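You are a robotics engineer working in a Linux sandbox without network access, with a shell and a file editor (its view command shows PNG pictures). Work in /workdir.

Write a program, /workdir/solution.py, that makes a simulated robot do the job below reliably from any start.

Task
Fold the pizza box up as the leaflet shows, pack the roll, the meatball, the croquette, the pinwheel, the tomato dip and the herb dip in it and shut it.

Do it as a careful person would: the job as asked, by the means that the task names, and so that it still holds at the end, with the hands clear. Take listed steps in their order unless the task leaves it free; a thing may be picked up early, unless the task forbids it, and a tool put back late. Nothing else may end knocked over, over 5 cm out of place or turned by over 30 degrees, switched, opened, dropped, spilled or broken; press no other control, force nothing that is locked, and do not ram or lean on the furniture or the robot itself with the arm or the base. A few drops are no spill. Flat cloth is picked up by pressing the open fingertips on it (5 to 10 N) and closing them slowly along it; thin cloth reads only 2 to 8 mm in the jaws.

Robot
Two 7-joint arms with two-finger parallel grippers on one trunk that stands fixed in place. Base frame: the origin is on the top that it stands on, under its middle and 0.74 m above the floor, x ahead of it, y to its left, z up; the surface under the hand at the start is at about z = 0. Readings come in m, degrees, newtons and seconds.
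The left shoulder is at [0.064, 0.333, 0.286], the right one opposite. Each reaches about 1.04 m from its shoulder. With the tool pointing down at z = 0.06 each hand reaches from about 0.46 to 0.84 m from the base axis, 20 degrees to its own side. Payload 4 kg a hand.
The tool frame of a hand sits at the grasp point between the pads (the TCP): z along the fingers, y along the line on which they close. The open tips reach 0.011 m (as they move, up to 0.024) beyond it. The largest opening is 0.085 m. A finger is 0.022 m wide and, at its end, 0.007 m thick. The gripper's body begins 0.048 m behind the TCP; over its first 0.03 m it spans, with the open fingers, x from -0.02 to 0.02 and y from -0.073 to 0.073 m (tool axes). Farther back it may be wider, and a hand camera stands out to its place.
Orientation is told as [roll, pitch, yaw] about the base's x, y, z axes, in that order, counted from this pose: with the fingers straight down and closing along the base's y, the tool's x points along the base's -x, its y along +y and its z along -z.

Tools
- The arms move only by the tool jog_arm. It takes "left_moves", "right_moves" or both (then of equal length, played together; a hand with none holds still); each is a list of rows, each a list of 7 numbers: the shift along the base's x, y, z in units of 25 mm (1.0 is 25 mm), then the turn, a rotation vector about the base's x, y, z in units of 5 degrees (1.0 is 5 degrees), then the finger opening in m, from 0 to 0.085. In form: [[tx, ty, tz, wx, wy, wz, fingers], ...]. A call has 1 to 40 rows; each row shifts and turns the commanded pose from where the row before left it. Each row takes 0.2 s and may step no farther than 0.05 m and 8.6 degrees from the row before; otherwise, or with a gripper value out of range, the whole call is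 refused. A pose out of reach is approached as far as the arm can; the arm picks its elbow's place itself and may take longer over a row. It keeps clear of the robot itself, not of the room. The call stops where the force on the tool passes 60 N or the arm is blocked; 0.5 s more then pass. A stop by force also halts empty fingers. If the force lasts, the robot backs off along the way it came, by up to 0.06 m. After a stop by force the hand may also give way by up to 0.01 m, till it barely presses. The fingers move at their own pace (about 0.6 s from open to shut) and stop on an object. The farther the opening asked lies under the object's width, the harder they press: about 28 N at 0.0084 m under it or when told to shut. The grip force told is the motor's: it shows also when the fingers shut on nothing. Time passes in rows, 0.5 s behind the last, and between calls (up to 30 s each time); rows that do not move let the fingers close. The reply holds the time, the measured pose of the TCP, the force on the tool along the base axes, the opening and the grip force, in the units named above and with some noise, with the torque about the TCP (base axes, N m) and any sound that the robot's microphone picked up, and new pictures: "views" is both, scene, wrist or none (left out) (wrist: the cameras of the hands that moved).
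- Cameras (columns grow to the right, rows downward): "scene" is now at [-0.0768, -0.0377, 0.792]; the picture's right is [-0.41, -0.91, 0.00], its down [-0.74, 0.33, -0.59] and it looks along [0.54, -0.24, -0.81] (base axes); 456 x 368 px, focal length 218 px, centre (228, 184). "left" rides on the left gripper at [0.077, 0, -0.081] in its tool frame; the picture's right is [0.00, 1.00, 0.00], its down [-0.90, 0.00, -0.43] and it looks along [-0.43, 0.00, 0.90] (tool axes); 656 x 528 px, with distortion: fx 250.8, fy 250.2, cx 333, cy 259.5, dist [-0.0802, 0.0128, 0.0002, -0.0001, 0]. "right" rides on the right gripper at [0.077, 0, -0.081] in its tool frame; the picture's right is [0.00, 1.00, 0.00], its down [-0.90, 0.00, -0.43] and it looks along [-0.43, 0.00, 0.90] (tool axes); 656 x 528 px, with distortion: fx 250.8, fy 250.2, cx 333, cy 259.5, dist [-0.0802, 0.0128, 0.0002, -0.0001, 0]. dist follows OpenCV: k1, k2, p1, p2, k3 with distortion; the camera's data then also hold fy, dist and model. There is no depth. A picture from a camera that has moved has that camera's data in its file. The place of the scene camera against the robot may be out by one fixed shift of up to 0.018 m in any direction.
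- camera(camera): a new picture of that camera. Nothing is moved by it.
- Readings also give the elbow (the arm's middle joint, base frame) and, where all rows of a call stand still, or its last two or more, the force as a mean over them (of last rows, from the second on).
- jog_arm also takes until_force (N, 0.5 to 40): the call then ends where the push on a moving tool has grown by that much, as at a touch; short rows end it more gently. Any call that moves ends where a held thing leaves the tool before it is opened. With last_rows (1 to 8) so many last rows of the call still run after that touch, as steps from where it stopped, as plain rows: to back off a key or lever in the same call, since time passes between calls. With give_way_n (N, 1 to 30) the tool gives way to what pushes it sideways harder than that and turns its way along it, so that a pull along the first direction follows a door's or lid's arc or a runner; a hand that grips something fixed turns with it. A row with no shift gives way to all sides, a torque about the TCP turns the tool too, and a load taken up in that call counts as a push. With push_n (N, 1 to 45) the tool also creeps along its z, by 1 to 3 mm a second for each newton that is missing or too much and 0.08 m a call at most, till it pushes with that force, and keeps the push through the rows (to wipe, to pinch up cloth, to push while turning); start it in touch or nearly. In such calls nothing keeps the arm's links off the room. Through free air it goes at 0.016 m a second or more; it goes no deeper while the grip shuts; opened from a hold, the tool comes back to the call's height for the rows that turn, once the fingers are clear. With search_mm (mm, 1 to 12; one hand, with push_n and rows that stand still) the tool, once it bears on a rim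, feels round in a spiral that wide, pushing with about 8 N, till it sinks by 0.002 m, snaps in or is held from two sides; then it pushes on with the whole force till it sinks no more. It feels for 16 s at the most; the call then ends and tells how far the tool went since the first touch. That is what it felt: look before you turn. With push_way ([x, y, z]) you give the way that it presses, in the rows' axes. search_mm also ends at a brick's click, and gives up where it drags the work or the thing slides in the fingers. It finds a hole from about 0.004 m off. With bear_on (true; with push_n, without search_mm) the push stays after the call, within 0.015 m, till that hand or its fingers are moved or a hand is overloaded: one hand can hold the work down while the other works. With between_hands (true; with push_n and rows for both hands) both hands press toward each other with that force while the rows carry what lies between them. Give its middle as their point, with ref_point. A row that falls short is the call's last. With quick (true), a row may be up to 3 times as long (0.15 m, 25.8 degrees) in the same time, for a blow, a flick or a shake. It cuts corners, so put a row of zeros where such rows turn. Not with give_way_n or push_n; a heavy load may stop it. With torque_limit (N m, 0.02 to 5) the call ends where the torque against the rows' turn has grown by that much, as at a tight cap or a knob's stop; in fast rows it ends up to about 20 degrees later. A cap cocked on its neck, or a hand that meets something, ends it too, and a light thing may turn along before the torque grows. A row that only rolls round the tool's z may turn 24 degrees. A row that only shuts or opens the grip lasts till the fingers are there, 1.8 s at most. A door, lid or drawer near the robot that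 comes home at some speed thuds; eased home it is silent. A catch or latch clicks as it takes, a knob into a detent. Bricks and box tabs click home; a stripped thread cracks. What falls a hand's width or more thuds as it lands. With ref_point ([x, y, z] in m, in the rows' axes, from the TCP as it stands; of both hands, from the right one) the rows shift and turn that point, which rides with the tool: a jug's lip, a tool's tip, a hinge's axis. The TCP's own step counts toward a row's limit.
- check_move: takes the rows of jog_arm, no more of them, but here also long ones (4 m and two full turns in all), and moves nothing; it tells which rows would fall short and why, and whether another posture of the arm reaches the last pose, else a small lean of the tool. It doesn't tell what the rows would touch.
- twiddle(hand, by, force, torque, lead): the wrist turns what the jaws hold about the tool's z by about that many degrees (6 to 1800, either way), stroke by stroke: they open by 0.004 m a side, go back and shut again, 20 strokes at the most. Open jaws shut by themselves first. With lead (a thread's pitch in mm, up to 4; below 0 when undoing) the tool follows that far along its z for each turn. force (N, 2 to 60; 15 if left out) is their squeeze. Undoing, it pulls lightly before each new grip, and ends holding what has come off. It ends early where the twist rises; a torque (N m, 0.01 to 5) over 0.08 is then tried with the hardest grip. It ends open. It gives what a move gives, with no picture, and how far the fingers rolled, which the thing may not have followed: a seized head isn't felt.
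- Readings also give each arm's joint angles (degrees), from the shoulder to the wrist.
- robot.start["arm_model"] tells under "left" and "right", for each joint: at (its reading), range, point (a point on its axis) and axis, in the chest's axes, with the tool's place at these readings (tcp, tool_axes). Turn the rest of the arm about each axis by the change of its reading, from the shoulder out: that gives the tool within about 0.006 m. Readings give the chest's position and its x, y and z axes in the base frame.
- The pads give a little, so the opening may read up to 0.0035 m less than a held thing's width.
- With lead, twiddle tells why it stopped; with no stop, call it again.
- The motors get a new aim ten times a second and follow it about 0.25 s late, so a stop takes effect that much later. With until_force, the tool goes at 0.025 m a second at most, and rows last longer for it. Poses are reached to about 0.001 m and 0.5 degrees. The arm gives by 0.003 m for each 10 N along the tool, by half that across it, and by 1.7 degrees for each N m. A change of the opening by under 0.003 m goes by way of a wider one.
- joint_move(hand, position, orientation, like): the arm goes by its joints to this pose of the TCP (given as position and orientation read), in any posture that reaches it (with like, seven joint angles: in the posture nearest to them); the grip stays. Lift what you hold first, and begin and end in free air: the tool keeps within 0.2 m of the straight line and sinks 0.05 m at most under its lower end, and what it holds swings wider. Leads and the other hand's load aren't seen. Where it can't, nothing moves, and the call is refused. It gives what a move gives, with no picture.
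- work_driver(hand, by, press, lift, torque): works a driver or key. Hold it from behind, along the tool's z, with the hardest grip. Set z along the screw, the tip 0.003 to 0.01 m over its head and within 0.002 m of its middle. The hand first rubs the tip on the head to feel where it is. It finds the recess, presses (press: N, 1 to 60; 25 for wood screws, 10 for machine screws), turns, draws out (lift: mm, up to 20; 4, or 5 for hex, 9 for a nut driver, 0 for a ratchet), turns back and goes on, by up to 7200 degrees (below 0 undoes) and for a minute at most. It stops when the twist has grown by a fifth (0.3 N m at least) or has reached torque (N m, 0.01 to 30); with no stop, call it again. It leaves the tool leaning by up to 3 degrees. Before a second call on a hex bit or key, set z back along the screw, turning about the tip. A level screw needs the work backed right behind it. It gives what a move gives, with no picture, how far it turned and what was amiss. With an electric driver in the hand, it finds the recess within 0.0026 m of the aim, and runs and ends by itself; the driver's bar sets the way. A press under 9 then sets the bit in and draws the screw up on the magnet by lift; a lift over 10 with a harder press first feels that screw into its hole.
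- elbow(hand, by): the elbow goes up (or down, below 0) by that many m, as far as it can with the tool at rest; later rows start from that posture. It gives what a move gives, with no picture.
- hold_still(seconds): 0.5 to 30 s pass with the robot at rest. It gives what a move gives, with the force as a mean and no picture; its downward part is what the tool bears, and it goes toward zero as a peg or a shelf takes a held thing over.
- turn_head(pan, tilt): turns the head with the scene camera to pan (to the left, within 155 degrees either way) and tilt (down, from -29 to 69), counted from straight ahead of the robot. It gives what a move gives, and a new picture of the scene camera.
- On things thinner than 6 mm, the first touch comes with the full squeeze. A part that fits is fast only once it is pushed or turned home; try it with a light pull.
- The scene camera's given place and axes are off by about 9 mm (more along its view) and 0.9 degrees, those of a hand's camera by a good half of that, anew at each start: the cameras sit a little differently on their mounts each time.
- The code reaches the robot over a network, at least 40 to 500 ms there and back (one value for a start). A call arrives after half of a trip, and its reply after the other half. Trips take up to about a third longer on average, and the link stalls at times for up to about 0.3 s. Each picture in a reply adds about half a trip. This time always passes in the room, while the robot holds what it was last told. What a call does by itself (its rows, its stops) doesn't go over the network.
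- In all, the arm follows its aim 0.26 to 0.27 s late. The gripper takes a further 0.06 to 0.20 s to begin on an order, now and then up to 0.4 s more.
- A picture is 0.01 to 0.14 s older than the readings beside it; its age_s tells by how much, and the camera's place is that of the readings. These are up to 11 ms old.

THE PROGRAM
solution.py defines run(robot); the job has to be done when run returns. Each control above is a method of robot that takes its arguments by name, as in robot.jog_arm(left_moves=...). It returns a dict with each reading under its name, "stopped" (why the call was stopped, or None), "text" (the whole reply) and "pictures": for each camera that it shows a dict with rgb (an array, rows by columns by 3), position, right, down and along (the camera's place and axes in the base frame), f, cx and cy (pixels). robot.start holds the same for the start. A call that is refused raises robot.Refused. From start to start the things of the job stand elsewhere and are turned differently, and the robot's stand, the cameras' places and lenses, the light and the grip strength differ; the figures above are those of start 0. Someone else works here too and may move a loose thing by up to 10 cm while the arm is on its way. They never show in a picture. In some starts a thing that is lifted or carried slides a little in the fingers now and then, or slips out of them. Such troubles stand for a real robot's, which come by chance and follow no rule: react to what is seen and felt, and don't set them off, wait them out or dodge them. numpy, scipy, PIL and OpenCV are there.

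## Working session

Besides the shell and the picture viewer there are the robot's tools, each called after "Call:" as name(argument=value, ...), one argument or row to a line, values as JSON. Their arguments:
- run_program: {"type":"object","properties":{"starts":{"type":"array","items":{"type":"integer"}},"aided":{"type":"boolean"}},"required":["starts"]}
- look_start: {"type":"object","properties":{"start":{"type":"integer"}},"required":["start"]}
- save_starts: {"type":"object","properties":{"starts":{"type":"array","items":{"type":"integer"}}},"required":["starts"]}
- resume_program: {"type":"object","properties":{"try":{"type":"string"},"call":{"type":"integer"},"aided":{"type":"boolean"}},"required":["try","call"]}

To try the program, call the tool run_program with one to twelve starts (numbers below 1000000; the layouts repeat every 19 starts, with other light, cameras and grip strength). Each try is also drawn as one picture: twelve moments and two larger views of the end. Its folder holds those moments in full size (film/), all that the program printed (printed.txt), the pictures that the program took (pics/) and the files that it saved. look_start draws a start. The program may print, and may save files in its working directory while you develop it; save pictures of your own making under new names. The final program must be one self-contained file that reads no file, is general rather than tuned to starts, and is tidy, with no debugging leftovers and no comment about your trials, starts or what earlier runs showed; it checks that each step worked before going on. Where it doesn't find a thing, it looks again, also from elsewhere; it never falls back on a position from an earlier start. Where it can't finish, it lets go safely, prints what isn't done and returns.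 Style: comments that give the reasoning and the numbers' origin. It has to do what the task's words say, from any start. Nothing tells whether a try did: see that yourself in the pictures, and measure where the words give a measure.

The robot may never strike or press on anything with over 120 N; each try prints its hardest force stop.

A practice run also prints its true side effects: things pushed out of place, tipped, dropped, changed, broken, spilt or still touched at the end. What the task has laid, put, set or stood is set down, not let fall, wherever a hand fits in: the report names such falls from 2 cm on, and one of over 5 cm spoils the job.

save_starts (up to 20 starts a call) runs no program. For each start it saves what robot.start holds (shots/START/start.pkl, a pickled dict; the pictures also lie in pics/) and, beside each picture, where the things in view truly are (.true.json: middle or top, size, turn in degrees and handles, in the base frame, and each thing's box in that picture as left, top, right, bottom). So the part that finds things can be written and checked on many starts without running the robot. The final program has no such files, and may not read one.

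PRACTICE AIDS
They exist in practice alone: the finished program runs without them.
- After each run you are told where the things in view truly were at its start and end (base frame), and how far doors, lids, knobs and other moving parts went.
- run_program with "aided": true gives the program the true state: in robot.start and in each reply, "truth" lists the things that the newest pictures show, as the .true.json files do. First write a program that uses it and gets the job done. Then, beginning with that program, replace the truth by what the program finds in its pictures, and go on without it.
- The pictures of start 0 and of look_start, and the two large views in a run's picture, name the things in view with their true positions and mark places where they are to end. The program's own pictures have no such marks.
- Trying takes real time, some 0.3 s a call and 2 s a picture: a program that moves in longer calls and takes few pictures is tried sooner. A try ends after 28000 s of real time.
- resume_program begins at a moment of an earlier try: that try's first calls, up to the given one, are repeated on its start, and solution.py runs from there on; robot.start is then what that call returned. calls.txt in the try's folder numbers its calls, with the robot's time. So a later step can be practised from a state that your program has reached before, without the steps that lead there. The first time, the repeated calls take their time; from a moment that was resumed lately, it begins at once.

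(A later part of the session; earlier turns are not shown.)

```bash
cd /workdir && cat src/j_job.py dev/harness.py
```

```text
# ---------------------------------------------------------------- the job

class Job(Worker):
    def __init__(self, robot):
        super().__init__(robot)
        self.folding, self.closing = folding_steps(), closing_steps()
        self.done = []
        self.tries = 0

    def take_up(self, step):
        """Choose a hand, a route and the other hand's poses for a step."""
        arms, options = self.arms, []
        for _, choice in choices(arms, step, self.box, self.thing_balls()):
            if choice.margin <= 0:
                continue
            other, helps = OTHER[choice.hand], []
            start = self.box.pose(*choice.route.legs[0][0])
            merit = min(choice.margin, AMPLE) - np.abs(postures(choice.hand, start)[0] - arms.joints(choice.hand)).max() / 90
            for phase, margins in enumerate(choice.helps):
                poses = stack(self.placed([poses[0] for poses in step.helps[phase]]))
                # A hand that holds the box already had best stay, and the more upright it is the better it presses.
                stays = (norm((poses.tip - arms.told[other].tip)[:, :2]) < 12) & (self.holder == other) & (margins > 6) & (
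                    np.abs(poses.R - arms.told[other].R).max((1, 2)) < .1)
                merits = (np.minimum(margins, min(choice.margin, AMPLE)) + 15 * stays - 20 * (1 + poses.R[:, 2, 2])
                          - np.abs(postures(other, poses)[0] - arms.joints(other)).max(1) / 180 - 99 * (margins <= 0))
                merit += merits.max() - min(choice.margin, AMPLE)
                helps.append(None if stays[np.argmax(merits)] else step.helps[phase][np.argmax(merits)])
            options.append((merit, choice.hand, choice.route, helps))
        if not options:
            raise Failed("the arms cannot do this where the box stands")
        return max(options, key=lambda option: option[0])[1:]

    def begin(self, step, force=44):
        """Have one hand hold the box down and the other hover where it starts to work."""
        hand, route, helps = self.take_up(step)
        if helps[0] is not None:
            self.rise(hand)
            self.bear_on(OTHER[hand], helps[0][0], force)
        self.approach(hand, self.box.pose(*route.legs[0][0]))
        self.look()
        return hand, route, helps

    def finish(self, step, hand, **least):
        """Lift the hand and see that the creases rest at these angles at least."""
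        self.rise(hand)
        folds = self.look(step.folds)
        for name, angle in least.items():
            if folds[name] < angle:
                raise Failed("the %s rests at only %.0f degrees" % (name, folds[name]))

    def prise(self, hand, route, length):
        """Lift a flat panel by friction on its 3 mm edge, so far that it stays off the table."""
        arms = self.arms
        frame = self.box.child(route.crease.origin, route.crease.yaw)
        arms.move(hand, pusher(frame, route.camera, length + 7, -.7))
        # A crease yields at 0.19 N m, and with a friction of 0.55 a push of 15 N gives that with a margin.
        wanted, bite = 15 + 2 * self.tries, 6.0
        for _ in range(5):
            arms.trace(hand, [pusher(frame, route.camera, length - bite, -.7)], rest=3)
            felt = arms.force(hand) @ frame.R[:, 0]
            if felt > wanted - 2:
                break
            bite += min(.6 * (wanted - felt), 5)
        else:
            raise Failed("the card's edge gives way")
        # The fingers now tell where the edge really is.
        give = (arms.measured(hand).tip - arms.told[hand].tip) @ frame.R[:, 0] + 1
        frame = frame.child((give - bite, 0))
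        arms.trace(hand, [pusher(frame, route.camera, (length - give) * cosd(a) - .5 * give * sind(a),
                                 (length - .4 * give) * sind(a) - .7) for a in np.linspace(0, 55, 8)])
        lifted = norm(arms.force(hand)) > 1.5
        arms.trace(hand, [pusher(frame, route.camera, length + 7, (length - 3) * sind(55))], pace=8, rest=0)
        if not lifted:
            raise Failed("the fingers slipped off the card's edge")

    def push_up(self, step, length):
        """Get under the step's panel and push it along its route."""
        hand, route, _ = self.begin(step)
        if self.box.folds[step.subject] < 14:
            self.prise(hand, route, length)
            self.look({step.subject: 22})
        poses = self.placed(route.legs[0])
        self.arms.trace(hand, poses, pace=7, rest=1)
        return hand, poses

    def fold_side(self, step):
        arms = self.arms
        hand, poses = self.push_up(step, 39.5)
        low, depth = poses[-1].tip[2], 0
        while arms.measured(hand).tip[2] > low + 1 and arms.force(hand)[2] < 30 and depth < 16:
            depth += np.clip(arms.measured(hand).tip[2] - low, 1.5, 4)
            arms.trace(hand, [shifted(poses[-1], -depth * Z)], rest=3)
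        arms.trace(hand, poses[-2:-7:-1], pace=9, rest=0)
        self.finish(step, hand, **{step.subject: 75})

    def loosen(self, step):
        hand, poses = self.push_up(step, 32)
        self.arms.trace(hand, [raised(poses[0], 20)], pace=9, rest=0)
        self.finish(step, hand, **{step.subject: 12})

    def fold_ear(self, step):
        hand, route, _ = self.begin(step)
        stroke, back = map(self.placed, route.legs)
        self.arms.move(hand, stroke[0])
        self.arms.trace(hand, stroke + back, pace=9, rest=0)
        self.finish(step, hand, **{step.subject: 68})

    def straighten(self, step):
        """Folding the ears pulls the sides open, and the front wall won't roll over unless they are upright."""
        hand, route, _ = self.begin(step)
        self.arms.move(hand, *self.placed(route.legs[0]))
        self.finish(step, hand, **{step.subject: 78})

    def raise_front(self, step):
        hand, route, _ = self.begin(step)
        if self.box.folds["wall top"] + 2 * self.box.folds["front wall"] < 10:
            self.prise(hand, route, 42.8)
        self.approach(hand, self.box.pose(*route.legs[1][0]))
        self.look({"wall top": 13})
        poses = self.placed(route.legs[1])
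        self.arms.move(hand, poses[0])
        self.arms.trace(hand, poses + poses[:3:-1], pace=8)
        self.finish(step, hand, **{"front wall": 25})

    def lock_front(self, step):
        arms = self.arms
        hand, route, _ = self.begin(step)
        roll = self.placed(route.legs[0])
        arms.move(hand, roll[0])
        arms.trace(hand, roll, pace=6)
        arms.move(hand, self.box.pose(*route.legs[1][0]), rest=2)
        self.look({"front wall": 50, "wall top": 56, "inner wall": 22})
        arms.trace(hand, self.placed(route.legs[1]), pace=5, rest=5)
        # Both walls with an ear between them measure 9.3; tabs that stick on the floor leave about 18.
        squeezed, clicks = arms.measured(hand).w < 13, arms.clicks

        def jaws(*points):
            return self.placed([hook(route.crease, route.camera, out, z, 0, w) for out, z, w in points])

        arms.trace(hand, jaws((-3, 20, 0), (-3, 14, 0), (-3, 9, 0)), pace=5)
        arms.trace(hand, jaws(*[(10, 13, 28)] * 4, (10, 70, 28), *[(-4, 70, 0)] * 4, (-4, 48, 0)), pace=8)
        if not squeezed:
            raise Failed("the inner wall did not come up against the front wall")
        self.press(hand, jaws((-4, 42, 0))[0], 18)
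        self.finish(step, hand, **({} if arms.clicks >= clicks + 2 else {"front wall": 83}))

    def raise_back(self, step):
        arms = self.arms
        hand, route, _ = self.begin(step, 30)
        take, swing = map(self.placed, route.legs)
        arms.move(hand, *take)
        if arms.grip(hand, 0) < 1.5:
            raise Failed("the fingers missed the flap")
        arms.trace(hand, swing, pace=6)
        arms.grip(hand, 60)
        arms.move(hand, shifted(arms.told[hand], -45 * arms.told[hand].R[:, 2]))
        self.finish(step, hand, **{"back wall": 25})

    def fold_flap(self, step):
        arms = self.arms
        hand, route, _ = self.begin(step, 30)
        tip_over, squeeze = map(self.placed, route.legs)
        arms.move(hand, tip_over[1])
        arms.trace(hand, tip_over[2:] + squeeze, pace=6, rest=5)
        arms.grip(hand, 75)
        arms.move(hand, shifted(arms.told[hand], -60 * arms.told[hand].R[:, 2]))
        self.finish(step, hand, flap=80)

    def fold_wings(self, step):
        hand, route, (other,) = self.take_up(step)
        legs = {hand: route.legs[0], OTHER[hand]: other}
        for hand in HANDS:
            self.rise(hand)
        for hand, leg in legs.items():
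            self.approach(hand, self.box.pose(*leg[0]))
            self.holder = hand
        self.look()
        self.arms.trace_both({hand: self.placed(leg + leg[::-1]) for hand, leg in legs.items()}, pace=7)
        self.box = self.box.folded(step.folds)
        for hand in HANDS:
            self.rise(hand)
        self.look(step.folds, doubt=10)

    def pack(self, step):
        name = step.subject
        hand, route, _ = self.take_up(packing_step(name, self.usable_grips(name)))
        self.rise(OTHER[hand])
        self.pick_up(name, hand, route.grip)
        self.approach(hand, with_opening(self.box.pose(*route.legs[0][0]), 0))
        self.look()
        self.set_down(self.box.pose(*route.legs[0][0]))
        del self.things[name]

    def tuck_wings(self, step):
        arms = self.arms
        hand, route, (_, squeeze) = self.begin(step, 16)
        other, over = OTHER[hand], self.placed(route.legs[0])
        arms.move(hand, over[0])
        arms.trace(hand, over, pace=6)
        # The lid no longer pushes the box along, so the holding hand can go to the other wing.
        arms.move(other, shifted(arms.told[other], 18 * Z), shifted(arms.told[other], self.box.R @ vec(0, -45, 35)))
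        self.box = self.box.folded({"back wall": 90, "lid": 40})
        arms.travel(other, self.box.pose(*shifted(squeeze[0], np.sign(squeeze[0].tip) * X * 25)), HOVER, [self.box.balls()])
        self.look()
        arms.move(other, self.box.pose(*squeeze[0]))
        arms.trace_both({hand: self.placed(route.legs[1]), other: self.placed(squeeze)}, pace=6)
        self.rise(other)
        self.finish(step, hand, lid=55)

    def shut_lid(self, step):
        hand, route, _ = self.take_up(step)
        self.approach(hand, self.box.pose(*route.legs[0][0]))
        self.look()
        for pose in self.placed(route.legs[0]):
            self.arms.trace(hand, [pose], pace=6)
            if norm(self.arms.force(hand)) > 25:
                raise Failed("the lid is blocked")
        self.finish(step, hand, lid=84)

    def clear_way(self, stations):
        """Set aside the dips that stand where the box or the hands will need to be."""
        card = np.vstack([box.at(place[:2], place[2]).points() for box, way, _ in stations for place in way[::-3]])
        taken = np.ones(COARSE.shape, bool)
        taken[tuple(np.round(COARSE.index(card)).astype(int).T)] = False
        # The fingers work up to 50 beside the card.
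        away = ndimage.distance_transform_edt(taken, COARSE.cell) - 50
        last = stations[-1][0].folded({"back wall": 43, "lid": 10, "flap": 96})
        points, self.hover = COARSE.points().reshape(-1, 3), 90
        for name in [name for name in self.things if not KINDS[name].foot]:
            present = look_up(away, COARSE.index(self.things[name].origin[None]))[0]
            if present > 35:
                continue
            room = np.min([away.ravel(), self.room.space(points) - 10, self.room.inside(self.room.table, points) - 20]
                          + [norm(points - ball[:3]) - ball[3] - 10 for ball in self.thing_balls(name)]
                          + [norm(points - foot[:3]) - foot[3] - 70 for foot in BODY[BODY[:, 2] == 0]], 0)
            merit = np.minimum(room, 55) - norm(points - self.things[name].origin) / 60
            sources = self.usable_grips(name)
            for index in [index for index in np.argsort(-merit)[::3] if room[index] > max(present, 22)]:
                place = Frame(points[index])
                able = [(hand, grip) for hand in HANDS for grip in sources[hand] if self.grasp(name, hand, grip, place)[1] > 12]
                if able and best_margin(self.arms, packing_step(name, self.usable_grips(name, place)), last, None) > 8:
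                    self.pick_up(name, *able[0])
                    self.set_down(self.grasp(name, *able[0], place)[0])
                    self.things[name] = place
                    break

    def let_go(self):
        """Put back what is in the hand, let go of the card and draw the hands back."""
        arms = self.arms
        if self.carried:
            hand, name, source = self.carried
            if arms.measured(hand).w > KINDS[name].width - 12:
                self.set_down(source)
            self.carried = None
        for hand in sorted(HANDS, key=lambda hand: hand == self.holder):
            if arms.measured(hand).w > arms.told[hand].w + 1.5:
                arms.grip(hand, min(arms.measured(hand).w + 20, OPEN))
            self.rise(hand)

    def remaining(self):
        packing = [packing_step(name, self.usable_grips(name)) for name in KINDS if name in self.things]
        return [rest for rest in ([step for step in group if step.name not in self.done]
                                  for group in self.folding + [packing + self.closing]) if rest]

    def work(self):
        """Plan and do what remains; after a mishap let go, look and plan anew."""
        self.survey()
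        for mishaps in itertools.count():
            try:
                if mishaps:
                    self.let_go()
                    self.look(doubt=15)
                stations = plan_stations(self.arms, self.remaining(), self.box, self.thing_balls("tomato dip", "herb dip"))
                self.clear_way(stations)
                for _, way, steps in stations:
                    self.move_box(way[-1])
                    for step in steps:
                        self.do(step)
                return
            except Failed as failure:
                self.tries += 1
                if self.tries > 3 or mishaps > 12:
                    raise
                print("Trying again:", failure)

    def do(self, step):
        self.hover = step.hover
        getattr(self, step.action)(step)
        self.done.append(step.name)
        self.tries = 0


# ---- development harness
import pickle, sys, time, zlib
np.set_printoptions(precision=1,suppress=True,linewidth=200)
_log=open('log.txt','w'); _pics=open('views.pkl','wb')
def note(*a): print(*[round(float(x),1) if isinstance(x,(float,np.floating)) else x for x in a],file=_log,flush=True)
class Spy:
    def __init__(s,robot): s.r=robot; s.start=robot.start; s.Refused=robot.Refused; s.n=0; s.job=None; s.seen={}; s.recent=[]
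    def __getattr__(s,name):
        def call(**kw):
            s.n+=1
            try: r=getattr(s.r,name)(**kw)
            except s.Refused as e:
                note(f'#{s.n} REFUSED',name,e); raise
            if name in('jog_arm','joint_move'):
                j=s.job; j.arms.reply=r; f=sys._getframe(1)
                while f.f_locals.get('self') is j.arms: f=f.f_back
                B=j.box; t=f'#{s.n} {r["clock"]:.0f}s {f.f_code.co_name} '
                quiet=True
                for h in HANDS:
                    if h+'_moves' in kw or kw.get('hand')==h:
                        m=j.arms.measured(h); F=B.R.T@j.arms.force(h)
                        t+=f'{h[0]}{B.local(m.tip)} '+(f'w{m.w:.1f} F{F} ' if name=='jog_arm' else f'JM{np.round(j.arms.joints(h)).astype(int)}')
                        quiet&=norm(F)<2 or f.f_code.co_name=='press'
                ex=[l[:140] for l in r['text'].split('\n') if not l.startswith(('left_','right_','clock','chest','head','stops so')) and 'joints allow' not in l]
                note(('!' if ex else '.' if quiet else '-')+t,*ex)
            for c,p in (r.get('pictures') or {}).items():
                s.seen.update({t['name']:t for t in r.get('truth') or []}); s.recent.append(s.n)
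                pickle.dump(dict(n=s.n,name=c,cam=dict(p,rgb=cv2.imencode('.jpg',p['rgb'][...,::-1],[1,96,cv2.IMWRITE_JPEG_SAMPLING_FACTOR,cv2.IMWRITE_JPEG_SAMPLING_FACTOR_444])[1]),truth=r.get('truth'),reply={k:v for k,v in s.job.arms.reply.items() if k not in('pictures','truth')}),_pics); _pics.flush()
            return r
        return call
def true_box(seen):
    b=seen.get('pizza box')
    if not b: return None
    P=[(vec(0,-1.75),b['centre'])]+[(vec(*v),seen['pizza box '+n][k]) for n,k,v in (('inside','top',(0,0)),('left side','pivot',(-96.5,-1.75)),('right side','pivot',(96.5,-1.75)),('front wall','pivot',(0,-78.2)),('back wall','pivot',(0,74.7))) if 'pizza box '+n in seen]
    a=np.array([p[0] for p in P]);c=np.array([p[1][:2] for p in P])*1000
    ys=b['yaw']+np.linspace(-.5,.5,21); e=[np.var(c-a@turn(Z,y)[:2,:2].T,0).sum()+.1*(y-b['yaw'])**2 for y in ys]; y=ys[np.argmin(e)]
    return Box((c-a@turn(Z,y)[:2,:2].T).mean(0),y,{k[10:].replace('lid ',''):v['now'] for k,v in seen.items() if k.startswith('pizza box') and 'now' in v})
def _ab(n): return ''.join(x[0] for x in n.split()).upper()
_fit=fit_box; _fits=[]
def fit_box(*a,**k):
    r=_fit(*a,**k); _fits.append(r); return r
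_look=Worker.look; _last={}
def look(self,expected=None,*a,**k):
    s=self.robot; s.seen={}; s.recent=[]; _fits.clear(); before=self.box
    try: return _look(self,expected,*a,**k)
    finally:
        b=self.box; T=true_box(s.seen)
        pickle.dump(dict(look=s.n,views=list(s.recent),before=(before.origin,before.yaw,before.folds),expected=expected,args=(a,k),mounts={c:vars(m) for c,m in self.mounts.items()},after=(b.origin,b.yaw,b.folds)),_pics); _pics.flush()
        t=f'L#{s.n} ({b.origin[0]:.0f},{b.origin[1]:.0f},{b.yaw:.1f}) met'+'/'.join(f'{f[2]:.2f}' for f in _fits[:1]+_fits[1:][-2:])
        if T: t+=f' err{T.local(b.origin)[:2]} {wrap(b.yaw-T.yaw):.1f}'
        for n in CREASES:
            tr=T.folds[n] if T and any(q[10:].replace('lid ','')==n for q in s.seen) else None
            if abs(b.folds[n]-_last.get(n,0))>5 or n in (expected or {}) or (tr is not None and abs(tr-b.folds[n])>7): _last[n]=b.folds[n]; t+=f' {_ab(n)}={b.folds[n]:.0f}'+('' if tr is None else f'({tr:.0f})')
        note(t)
Worker.look=look
_find=Worker.find
def find(self,views,near,*a):
    r=_find(self,views,near,*a); S=self.robot.seen
    note(f'T#{self.robot.n}',*[f"{n[:3]}({f.origin[0]:.0f},{f.origin[1]:.0f})"+(f"e{norm((f.origin-np.array(S[n]['centre'])*1000)[:2]):.1f}"+(f"y{(f.yaw-S[n]['yaw']+90)%180-90:.0f}" if n=='croquette' else '') if n in S else '') for n,f in self.things.items() if n in r])
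    return r
Worker.find=find
_plan=plan_stations
def plan_stations(*a):
    t=time.process_time(); st=_plan(*a)
    note(f'PLAN {time.process_time()-t:.0f}s',' | '.join(f"({b.origin[0]:.0f},{b.origin[1]:.0f},{b.yaw:.0f}) {len(ss)}" for b,w,ss in st)); return st
_hist={}
def mark(j,name):
    note(f'== {name} at call {j.robot.n}')
    P=lambda f:(f.origin,f.yaw)
    if 'room' not in _hist: _hist['room']=(j.room.table,j.room.free.clip(-99,99).astype(np.int8),j.room.heights.astype(np.int16))
    _hist[j.robot.n]=dict(n=j.robot.n,box=(*P(j.box),j.box.folds),things={k:P(f) for k,f in j.things.items()},mounts={c:dict(vars(m)) for c,m in j.mounts.items()},told={h:tuple(p) for h,p in j.arms.told.items()},plain=dict(done=list(j.done),holder=j.holder,hover=j.hover))
    pickle.dump(_hist,open('hist.pkl','wb'))
def _wrap(name,label):
    f=getattr(Job,name)
    def g(self,*a):
        n=self.robot.n
        try: r=f(self,*a)
        except Failed as e: note(f'FAILED #{self.robot.n}',label(*a),':',e); raise
        if self.robot.n>n: mark(self,label(*a))
        if STOP and STOP in label(*a): raise SystemError('stop')
        return r
    setattr(Job,name,g)
def _restore(j):
    d,room=pickle.loads(zlib.decompress(RESUME)); j.robot.n=d['n']; j.box=Box(*d['box']); j.things={k:Frame(*f) for k,f in d['things'].items()}
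    for c,m in d['mounts'].items(): vars(j.mounts.setdefault(c,Mount(c))).update(m)
    j.arms.told={h:Pose(*p) for h,p in d['told'].items()}; vars(j).update(d['plain'])
    j.room.table=room[0]; j.room.free=room[1].astype(float); j.room.heights=room[2]; j.room.set_heights(room[2])
if RESUME: Job.survey=_restore
_sh=Room.set_heights
def _set(self,h): self.heights=h; _sh(self,h)
Room.set_heights=_set
_wrap('do',lambda s:s.name); _wrap('survey',lambda:'survey'); _wrap('clear_way',lambda s:'cleared'); _wrap('move_box',lambda g:'moved')
def run(robot):
    import traceback, resource
    spy=Spy(robot); j=spy.job=Job(spy)
    try: j.work(); note('DONE')
    except Exception as e: note('EXC',repr(e),[f'{f.name}:{f.lineno}' for f in traceback.extract_tb(e.__traceback__)][1:])
    note('END',f'{j.arms.reply["clock"]:.0f}s cpu {time.process_time():.0f} mem {resource.getrusage(0).ru_maxrss//1024}')
```

```bash
cd /workdir && ./lg 053_17 236 300; echo; ./lg 053_14 230 300; free -m
```

```text
L#240 (360,-132,169.0) met0.96 err[0.1 1.8] -0.2
L#245 (359,-132,169.0) met0.91 err[0.7 1.8] -0.2 RS=86(86)
== straighten the right side at call 245
L#253 (360,-133,169.0) met0.96 err[0.4 2.] -0.2
L#260 (360,-132,169.0) met0.97 err[-0.1 1.4] -0.2
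-#261 552s prise l[-1.9 -181.2 0.1] w0.1 F[0.3 -0.6 2.4] 
-#262 554s prise l[-0.5 -175.2 -0.1] w0.1 F[-1.8 -10.8 4.9] 
-#263 556s prise l[-0.3 -175. -0.1] w0.1 F[-0.4 -14.5 5.2] 
-#264 560s prise l[1.4 -155. 34.2] w0.1 F[5.3 -13.6 13.6] 
L#273 (360,-134,170.0) met0.98 err[-0.1 1.3] 0.1 WT=25(5) IW=-2(19)
L#279 (360,-134,169.9) met0.98 err[0.3 1.6] -0.3 FW=32(35) WT=21(6) IW=13(20)
== raise the front wall at call 279
L#286 (360,-133,169.9) met0.98 err[0.2 1.2] -0.2 WT=19(6) IW=11(20)
L#293 (361,-133,170.0) met0.99 err[-0.1 1.7] -0.0 FW=46(48) WT=32(20) IW=31(44)
-#294 618s lock_front l[0.2 -67.1 35.9] w38.9 F[3.8 -5.1 10.9] 
-#295 621s lock_front l[0. -77.3 11.] w12.5 F[-3.1 0.1 -5.] 
-#296 623s lock_front l[0.3 -78.8 9.9] w9.2 F[0.3 -5.5 2.5] 

L#233 (406,263,35.9) met0.92 err[0. 0.4] -0.0 RS=87(87)
== straighten the right side at call 233
L#240 (405,261,35.9) met0.98 err[0.3 -0.3] -0.1
L#247 (406,261,35.9) met0.96 err[0.4 -0.6] -0.0
-#248 528s prise r[-0. -181.4 0.1] w0.3 F[-1.2 0.4 2.9] 
-#249 530s prise r[0.2 -173.6 -0.] w0.3 F[0.3 -6. 2.5] 
-#250 531s prise r[0.1 -173.6 -0.] w0.3 F[-0.7 -9.8 3.1] 
-#251 532s prise r[0. -173.4 -0.] w0.3 F[-1.8 -12.7 4.] 
-#252 534s prise r[0. -173.3 0.1] w0.3 F[-3.4 -13.7 5.3] 
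-#253 538s prise r[0.3 -149.3 36.4] w0.3 F[-6. -11. 14.] 
L#262 (406,263,35.6) met0.96 err[0.6 -0.1] -0.1 WT=26(5) IW=1(25)
L#268 (407,263,35.6) met0.96 err[0.5 -0.] -0.0 FW=29(31) WT=21(6) IW=12(25)
== raise the front wall at call 268
L#275 (407,263,35.5) met0.97 err[0.6 0.1] -0.0 WT=21(6) IW=12(25)
L#282 (407,262,35.4) met0.97 err[0.2 -0.1] 0.1 FW=43(48) WT=37(6) IW=27(54) LS=82 RS=81(81)
-#283 600s lock_front r[1.7 -66.2 35.5] w39.4 F[-3.1 -3.8 7.7] 
-#284 604s lock_front r[2. -66.2 27.] w38.2 F[-0.2 4.4 8.3] 
-#285 606s lock_front r[2.5 -66.4 26.] w38.2 F[-7.4 3.3 18.7] 
-#286 611s lock_front r[0.1 -69.3 39.5] w37.6 F[5.4 3.1 -12.9] 
FAILED #286 roll the front wall over and lock it : the inner wall did not come up against the front wall
!#287 612s let_go r[-1. -70.4 36.] w58.4 F[0.4 -1.5 1.5] stopped in row 1 (left hand): the force on the tool passed its limit at 60 N (the readings are from after the stop); the commanded pose is n
L#292 (400,267,34.8) met0.89 err[0.6 -0.] -0.3 WT=41(6) IW=32(65) RW=-6
PLAN 19s (400,267,35) 1 | (420,327,173) 3 | (440,167,29) 11
L#296 (400,267,34.8) met0.92 err[0.4 -0.1] -0.3 WT=41(6) IW=33(65) RFE=85(82)
               total        used        free      shared  buff/cache   available
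Mem:            3984         283        3768          13         113        3701
Swap:              0           0           0
```

```bash
cd /workdir && ls dev old; grep -n "def " dev/x.py | head -60
```

```text
dev:
e1.py
e2.py
e3.py
e4.py
e5.py
e6.py
e7.py
e8.py
harness.py
lib.py
s1.py
x.py

old:
dev
e_job_v1.py
src
1:def precrease(self,name,length,spots,places,top=66):
10:def jaw(fr,c,t,s,w,lean=35):
14:def hook(fr,c,out,z,w,lean=35): return fr.pose(vec(out,0,z)-turn(Y,lean)@X*w/2,down(c,lean),w)
15:def clamp(j,side,c,t,out,r=105,deep=18,lean=8):
19:def pair(j,steps):
26:def corner(j,side,c,t,r,out,drop=0):
```

```bash
cd /workdir && ls old/dev old/src; grep -n "def lift_edge" -A40 old/e_job_v1.py | head -70; grep -n "def raise_front" -A60 old/e_job_v1.py | head -110
```

```text
old/dev:
e1.py
e2.py
e3.py
e4.py
e5.py
e6.py
e7.py
e8.py
harness.py
lib.py
x.py

old/src:
a_geometry.py
b_arms.py
e_job.py
130:    def lift_edge(self, hand, frame, camera, length, angle, bite):
131-        """Prise a flat panel up by friction on its 3 mm edge."""
132-        arms = self.arms
133-        arms.move(hand, pusher(frame, camera, length + 6, -.7))
134-        arc = [pusher(frame, camera, (length - bite) * cosd(a) - .5 * bite * sind(a), (length - .4 * bite) * sind(a) - .7)
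135-               for a in np.linspace(0, angle, 8)]
136-        arms.trace(hand, arc[:1] * 3 + arc, pace=5, rest=0)
137-        arms.trace(hand, [pusher(frame, camera, length + 6, (length - 3) * sind(angle))], pace=8, rest=0)
138-
139-    def fold_flat(self, name, length, low, spots, places, bite=9):
140-        rising = [((length - 4) * cosd(a) + 1.5 * sind(a), max(2, length * sind(a) - 10.5)) for a in range(18, 91, 8)]
141-        over = [(-.5 * length, length - 12.5), (-.68 * length, .5 * length), (9.5 - length, low)]
142-        variants = {}
143-        for along, camera in itertools.product(places, (0, 180)):
144-            frame = crease(self.box, name, along)
145-            variants[along, camera] = [pusher(frame, camera, *p) for p in ((length + 7, 0), rising[-1], over[-1])]
146-        hand, (along, camera) = self.prepare(variants, spots)
147-        self.approach(hand, variants[along, camera][0])
148-        self.relocate(hand)
149-        frame = crease(self.box, name, along)
150-        self.lift_edge(hand, frame, camera, length, 55, bite)
151-        self.relocate(hand)
152-        frame = crease(self.box, name, along)
153-        self.arms.trace(hand, [pusher(frame, camera, *p) for p in [(length + 6, 3)] + rising + over], pace=7, rest=1)
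154-        depth = 0
155-        while self.arms.measured(hand).tip[2] > low + .7 and self.arms.force(hand)[2] < 30 and depth < 16:
156-            depth += np.clip(self.arms.measured(hand).tip[2] - low, 1.5, 4)
157-            self.arms.trace(hand, [pusher(frame, camera, 9.5 - length, low - depth)], rest=3)
158-        self.relocate(hand)
159-        self.arms.trace(hand, [pusher(frame, camera, *p) for p in over[1::-1] + rising[:-4:-1]], pace=9, rest=0)
160-        self.rise(hand, length + 30)
161-        self.relocate(hand)
162-
163-    def straighten(self, name, spots):
164-        def route(along, camera):
165-            return [pusher(crease(self.box, name, along), camera, out, 22) for out in (22, -2, 15)]
166-
167-        hand, key = self.prepare({key: route(*key) for key in itertools.product((-30, 30), (0, 180))}, spots)
168-        self.approach(hand, route(*key)[0])
169-        self.arms.move(hand, *route(*key))
170-        self.rise(hand)
204:    def raise_front(self):
205-        def hook(frame, camera, out, z, lean, w=50):
206-            return frame.pose(vec(out, 0, z) - turn(Y, lean) @ X * w / 2, down(camera, lean), w)
207-
208-        def route(frame, camera):
209-            return ([hook(frame, camera, 88, 5, 30), hook(frame, camera, 66, 5, 30)]
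210-                    + [hook(frame, camera, 66 * cosd(a) + 1.5 * sind(a), 1.5 + 62 * sind(a), min(30, (90 - a) * .5))
211-                       for a in range(10, 91, 10)])
212-
213-        frame = crease(self.box, "front wall")
214-        variants = {(c, d): [pusher(frame, c, 92, 0), pusher(frame, c, 60, 30)] + route(frame, d)[::2]
215-                    for c in (0, 180) for d in (90, 270)}
216-        hand, (c, d) = self.prepare(variants, [(u, v) for u in (-45, 0, 45) for v in (10, 30)])
217-        self.approach(hand, variants[c, d][0])
218-        self.relocate(hand)
219-        frame = crease(self.box, "front wall")
220-        self.lift_edge(hand, frame.child((42, 0), 0), c, 42.8, 55, 8)
221-        self.relocate(hand)
222-        self.approach(hand, route(frame, d)[0])
223-        self.relocate(hand)
224-        mark(self, "prised")
225-        poses = route(crease(self.box, "front wall"), d)
226-        self.arms.move(hand, poses[0])
227-        self.arms.trace(hand, poses, pace=8)
228-        true_look(self, hand)
229-        self.arms.trace(hand, poses[:3:-1], pace=9)
230-        self.rise(hand, 100)
231-        self.relocate(hand)
232-
233-    def legs(self, hand, legs):
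234-        for leg in legs:
235-            self.arms.trace(hand, leg, pace=6)
236-            true_look(self, hand)
237-            mark(self, "leg")
238-
239-    def fold_ear(self, side, end, target):
240-        """side: -1 left, 1 right; end: -1 front, 1 back."""
241-        def stroke(camera, angles):
242-            hinge = vec(96.5 * side, 71.5 if end > 0 else -75, 7)
243-            poses = []
244-            for a in angles:
245-                along, outward = vec(-side * sind(a), end * cosd(a), 0), vec(side * cosd(a), end * sind(a), 0)
246-                half = 11 * abs(sind(a)) + 11.5 * abs(cosd(a))
247-                poses.append(self.box.pose(hinge + 33 * along + (half + 1.5) * outward, down(camera)))
248-            return poses
249-
250-        variants = {camera: stroke(camera, np.linspace(-55, target, 6)) for camera in (0, 90, 180, 270)}
251-        spots = [(u, v) for u in (-45, 0, 45) for v in (-25, 25) if u * side <= 0 or v * end < 0]
252-        hand, camera = self.prepare(variants, spots)
253-        self.approach(hand, variants[camera][0])
254-        self.relocate(hand)
255-        poses = stroke(camera, np.linspace(-55, target, 24))
256-        self.arms.move(hand, poses[0])
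257-        self.arms.trace(hand, poses, pace=7)
258-        self.relocate(hand)
259-        self.arms.trace(hand, stroke(camera, np.linspace(target, 70, 10)), pace=9, rest=0)
260-        self.rise(hand)
261-        self.relocate(hand)
262-
263-    def slide(self, hand, spot, camera, goal, w=70, depth=8, pace=8):
264-        start = self.box
```

```bash
cd /workdir && ls runs/053_start8 && cat runs/053_start8/printed.txt | tail -5; ./lg 053_14 300 400 | head -40; ./lg 053_8 30 62 all | head -50
```

```text
calls.txt
film
film.png
hist.pkl
log.txt
pics
printed.txt
solution.py
views.pkl
Trying again: a move was stopped: stopped (left hand): the held thing left the tool; the commanded pose is now the measured one
Trying again: no free way for the left arm
Trying again: no free way for the left arm
Trying again: no free way for the left arm
L#304 (400,267,34.9) met0.87 err[0.1 0.3] -0.0 WT=35(6) IW=36(65)
L#311 (401,267,34.9) met0.83 err[0.2 -0.3] -0.3 FW=44(49) WT=52(6) IW=18(65)
-#312 675s lock_front r[-0.1 -66.2 36.] w38.0 F[-3.2 -4. 8.] 
-#313 679s lock_front r[0.1 -74.8 14.1] w9.6 F[3.2 -0.5 -5.1] 
-#314 681s lock_front r[0. -75.1 13.9] w9.1 F[-1.6 -3.5 5.5] 
L#323 (401,266,34.8) met0.81 err[-0.6 0.] -0.4 FW=94(51) WT=92(28) IW=97(72) LS=88
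== roll the front wall over and lock it at call 323
L#330 (402,266,34.8) met0.76 err[-0.2 -0.6] -0.3 FW=90(51) WT=100(28) IW=102(72)
-#332 724s move_box l[-1.4 -73.4 20.] w9.6 F[-1.9 2.5 14.2] 
-#333 732s move_box l[108.7 76.3 23.1] w8.2 F[2.1 -3.1 13.5] 
-#334 734s move_box l[103.7 92.6 23.2] w8.2 F[1.7 -1.6 17.] 
L#339 (419,304,171.9) met0.79 err[-0.6 -1.] -0.1 FW=59(48) WT=114(28) IW=119(28) RW=-0
L#344 (451,241,176.4) met0.06/0.82/0.82 err[0.2 -0.2] 0.2 FW=67(48) WT=119(28) IW=124(43) LS=81(81)
FAILED #344 moved : the box is not where it was
L#347 (451,241,176.5) met0.82 err[0.6 -0.2] 0.3 FW=67(48) WT=119(28) IW=124(43)
PLAN 18s (451,241,176) 2 | (351,141,-28) 3 | (431,141,62) 9
L#352 (451,241,176.4) met0.87 err[0.1 0.1] 0.2 FW=79 WT=135 IW=142 RFE=80
L#362 (451,239,176.5) met0.91 err[-0. 1.2] 0.4 WT=129 IW=136
-#363 811s prise r[-140.8 181.8 0.2] w0.0 F[0.7 -1.4 2.1] 
-#364 813s prise r[-134.4 182.6 0.2] w0.0 F[-8. -1.5 0.3] 
-#365 814s prise r[-134.4 182.6 1.] w0.0 F[-14.2 -2.8 1.8] 
-#366 816s prise r[-134.3 182.7 1.6] w0.0 F[-14.9 -2.3 0.1] 
-#367 817s prise r[-134.1 182.9 2.7] w0.0 F[-17. -3.5 -1.2] 
-#368 820s prise r[-118.4 184.2 27.7] w0.0 F[-11.5 0.7 7.8] 
L#372 (451,239,176.2) met0.89 err[-0.2 0.2] 0.1 F=6(0) LW=37(28)
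-#373 826s push_up r[-118. 184. 18.5] w0.0 F[-4.5 0.1 -2.5] 
L#378 (451,239,176.2) met0.88 err[-0.3 0.5] 0.1 LW=36(30)
== start the crease of the left wing at call 378
L#386 (451,239,176.1) met0.89 err[0. 0.1] -0.0
L#396 (451,239,176.2) met0.75 err[0.7 -0.1] 0.6
-#397 864s prise r[142.2 182.6 0.1] w0.0 F[0.2 0. 4.6] 
-#398 866s prise r[134.5 184.2 -0.1] w0.0 F[8.6 2.3 7.3] 
-#399 868s prise r[132.7 184.2 -0.2] w0.0 F[11.6 2.7 7.3] 
-#400 869s prise r[131.5 184.1 -0.3] w0.0 F[12.7 1.1 6.5] 
.#30 120s approach l[362. -52.8 350.] JM[-18 -3 -4 98 0 86 105]
T#30 rol(233,-248)e1.7 mea(233,-176)e1.5 cro(154,-249)e1.1y-1 pin(153,-178)e1.9 her(232,406)e1.3 tom(187,310)e1.6
T#30 rol(233,-248)e1.7 mea(233,-176)e1.5 cro(154,-249)e1.1y-1 pin(153,-178)e1.8
== survey at call 30
PLAN 36s (191,66,74) 1 | (251,106,26) 9 | (231,226,-166) 6 | (251,26,170) 8
.#31 151s approach l[362.6 -53.7 350.2] w65.1 F[0.5 0.1 0.4] 
.#32 158s approach l[338.5 53. 89.6] JM[-26 20 1 133 -2 45 -2]
T#33 her(234,408)e3.3
.#34 160s pick_up l[340. 51.8 45.5] w65.1 F[0.3 -0. 0.7] 
.#35 162s lower l[341. 51.8 19.2] w65.1 F[-0.3 0. -1.] 
.#36 165s pick_up l[340.4 52.5 16.] w48.7 F[0.1 0. -0.2] 
.#37 167s rise l[339.1 51.8 92.7] w48.7 F[-0.2 -0.3 0.] 
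.#38 169s approach l[331.1 70.3 121.2] JM[-26 13 2 133 -1 52 -1]
!#39 172s approach l[380.5 173. 115.3] JM[-61 12 -1 134 4 51 6] stopped (left hand): the held thing left the tool; the commanded pose is now the measured one
FAILED #39 cleared : a move was stopped: stopped (left hand): the held thing left the tool; the commanded pose is now the measured one
L#42 (192,66,74.7) met0.98 err[-0.3 -0.8] 0.7
PLAN 34s (192,66,75) 1 | (252,66,21) 10 | (252,206,-171) 5 | (252,46,-3) 8
.#43 205s approach l[380.9 170.1 115.1] w65.2 F[0.4 0.3 -0.8] 
.#44 207s approach l[340.2 49.7 89.9] JM[-26 20 0 132 -1 45 -2]
T#45 her(267,479)e5.1
.#46 209s approach l[418.5 37.6 89.7] JM[-32 26 1 121 3 51 7]
T#47 her(271,485)e9.3
.#48 212s pick_up l[423.9 35.1 45.9] w65.2 F[0.2 -0.3 -0.2] 
.#49 214s lower l[424.7 34.9 19.5] w65.2 F[0.1 0.3 -0.5] 
.#50 216s pick_up l[423.7 35.5 15.4] w41.3 F[-0.2 -0.7 -1.] 
.#51 219s rise l[423.4 36.1 92.4] w41.3 F[0.7 -0.4 0.5] 
.#52 221s approach l[437.9 59.5 213.3] JM[-41 13 1 109 1 76 2]
.#53 226s approach l[291.1 320.8 194.8] JM[-104 -2 19 130 6 69 14]
.#54 228s approach l[252.7 370.9 91.8] JM[-134 16 4 138 13 42 22]
.#55 230s set_down l[253.4 371.8 62.8] w41.3 F[-0.2 0. 0.] 
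.#56 232s lower l[252.7 370.4 26.] w41.3 F[-0.6 -0.6 -1.] 
!#57 235s lower l[253.2 370.9 15.5] w41.3 F[-0.2 -0.3 0.3] stopped in row 12 (left hand): the force on the tool changed by as much as was asked; the commanded pose now lies on the row's line, as far 
.#58 237s set_down l[253.6 371.2 17.3] w52.8 F[0.2 -0.1 -0.7] 
.#59 239s rise l[253.6 371.2 90.1] w52.8 F[-0.2 -0.1 1.1] 
.#60 242s approach r[-410. -265.6 349.8] w65.4 F[0.3 -0.3 -0.2] 
.#61 249s approach r[234.5 69. 89.9] JM[79 57 0 51 0 72 -30]
T#62 tom(187,311)e0.8
```

```bash
cd /workdir && ./lg 053_14 378 410 all | cut -c1-120; python3 - <<'P'
import pickle,cv2,numpy as np
f=open('runs/053_start8/views.pkl','rb'); ims=[]
try:
    while 1:
        d=pickle.load(f)
        if d.get('n') in (33,45,47,62):
            ims.append(cv2.imdecode(d['cam']['rgb'],1)[60:400,160:500])
            print(d['n'],[t for t in d['truth'] if 'dip' in t['name']])
except EOFError: pass
cv2.imwrite('/tmp/a.png',np.hstack(ims))
P
```

```text
L#378 (451,239,176.2) met0.88 err[-0.3 0.5] 0.1 LW=36(30)
== start the crease of the left wing at call 378
.#379 833s rise l[43.5 194.8 75.5] w0.0 F[-0.5 0.7 0.5] 
.#380 836s make_way r[-130.4 173.5 233.8] JM[35 53 -4 32 2 97 139]
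.#381 839s make_way r[-86.5 536.2 405.6] JM[4 18 1 62 0 100 117]
.#382 841s make_way r[-126. 560.9 330.2] JM[1 23 1 68 0 88 120]
.#383 844s approach l[-0.1 198.1 75.3] JM[30 37 1 97 -17 48 107]
L#386 (451,239,176.1) met0.89 err[0. 0.1] -0.0
.#387 847s bear_on l[-0. 197.6 8.9] w0.0 F[0.4 -0.4 -0.5] 
.#388 849s press l[0.5 197.8 4.4] w0.0 F[4.2 -0.8 15.2] 
.#389 851s press l[0.5 197.8 4.1] w0.0 F[9. -5.2 32.6] 
.#390 852s press l[0.5 197.8 4.] w0.0 F[10.6 -7. 41.3] 
.#391 854s approach r[-135.5 609.5 419.4] JM[-5 26 2 47 -1 107 126]
.#392 858s approach r[219.7 291.3 248.1] JM[60 5 -5 108 2 66 110]
.#393 861s approach r[142.1 183.3 75.2] JM[58 34 -3 101 5 44 112]
L#396 (451,239,176.2) met0.75 err[0.7 -0.1] 0.6
-#397 864s prise r[142.2 182.6 0.1] w0.0 F[0.2 0. 4.6] 
-#398 866s prise r[134.5 184.2 -0.1] w0.0 F[8.6 2.3 7.3] 
-#399 868s prise r[132.7 184.2 -0.2] w0.0 F[11.6 2.7 7.3] 
-#400 869s prise r[131.5 184.1 -0.3] w0.0 F[12.7 1.1 6.5] 
-#401 870s prise r[130.8 184.3 -0.2] w0.0 F[12.9 3.2 7.1] 
-#402 872s prise r[130.4 184.2 -0.2] w0.0 F[13.3 3.4 7.] 
-#403 875s prise r[116.3 184.5 22.8] w0.0 F[14.4 3.7 6.7] 
.#404 876s prise r[137.6 182.2 23.6] w0.0 F[-0.2 0.8 0.2] 
L#407 (461,237,175.7) met0.86 err[0.4 -0.2] 0.1 RW=20(19)
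-#408 880s push_up r[122.5 183.3 18.2] w0.0 F[10. 3. 2.9] 
.#409 882s loosen r[142.3 181.3 20.7] w0.0 F[-0.9 -0.1 -0.2] 
.#410 884s rise r[142.4 182.8 75.2] w0.0 F[-0.5 1.4 1.] 
33 [{'name': 'tomato dip', 'centre': [0.186, 0.311, 0.015], 'size': [0.049, 0.049, 0.03], 'yaw': 104.0, 'tilt': 0, 'foot_top_z': [0.0, 0.03]}, {'name': 'herb dip', 'centre': [0.231, 0.407, 0.015], 'size': [0.049, 0.049, 0.03], 'yaw': 86.0, 'tilt': 0, 'foot_top_z': [0.0, 0.03]}]
45 [{'name': 'tomato dip', 'centre': [0.186, 0.311, 0.015], 'size': [0.049, 0.049, 0.03], 'yaw': 104.0, 'tilt': 0, 'foot_top_z': [0.0, 0.03]}, {'name': 'herb dip', 'centre': [0.262, 0.481, 0.015], 'size': [0.049, 0.049, 0.03], 'yaw': -158.0, 'tilt': 180, 'foot_top_z': [0.0, 0.03]}]
47 [{'name': 'tomato dip', 'centre': [0.186, 0.311, 0.015], 'size': [0.049, 0.049, 0.03], 'yaw': 104.0, 'tilt': 0, 'foot_top_z': [0.0, 0.03]}, {'name': 'herb dip', 'centre': [0.262, 0.481, 0.015], 'size': [0.049, 0.049, 0.03], 'yaw': -158.0, 'tilt': 180, 'foot_top_z': [0.0, 0.03]}]
62 [{'name': 'tomato dip', 'centre': [0.186, 0.311, 0.015], 'size': [0.049, 0.049, 0.03], 'yaw': 104.0, 'tilt': 0, 'foot_top_z': [0.0, 0.03]}, {'name': 'herb dip', 'centre': [-0.098, 0.401, 0.015], 'size': [0.049, 0.049, 0.03], 'yaw': -93.0, 'tilt': 180, 'foot_top_z': [0.0, 0.03]}]
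```

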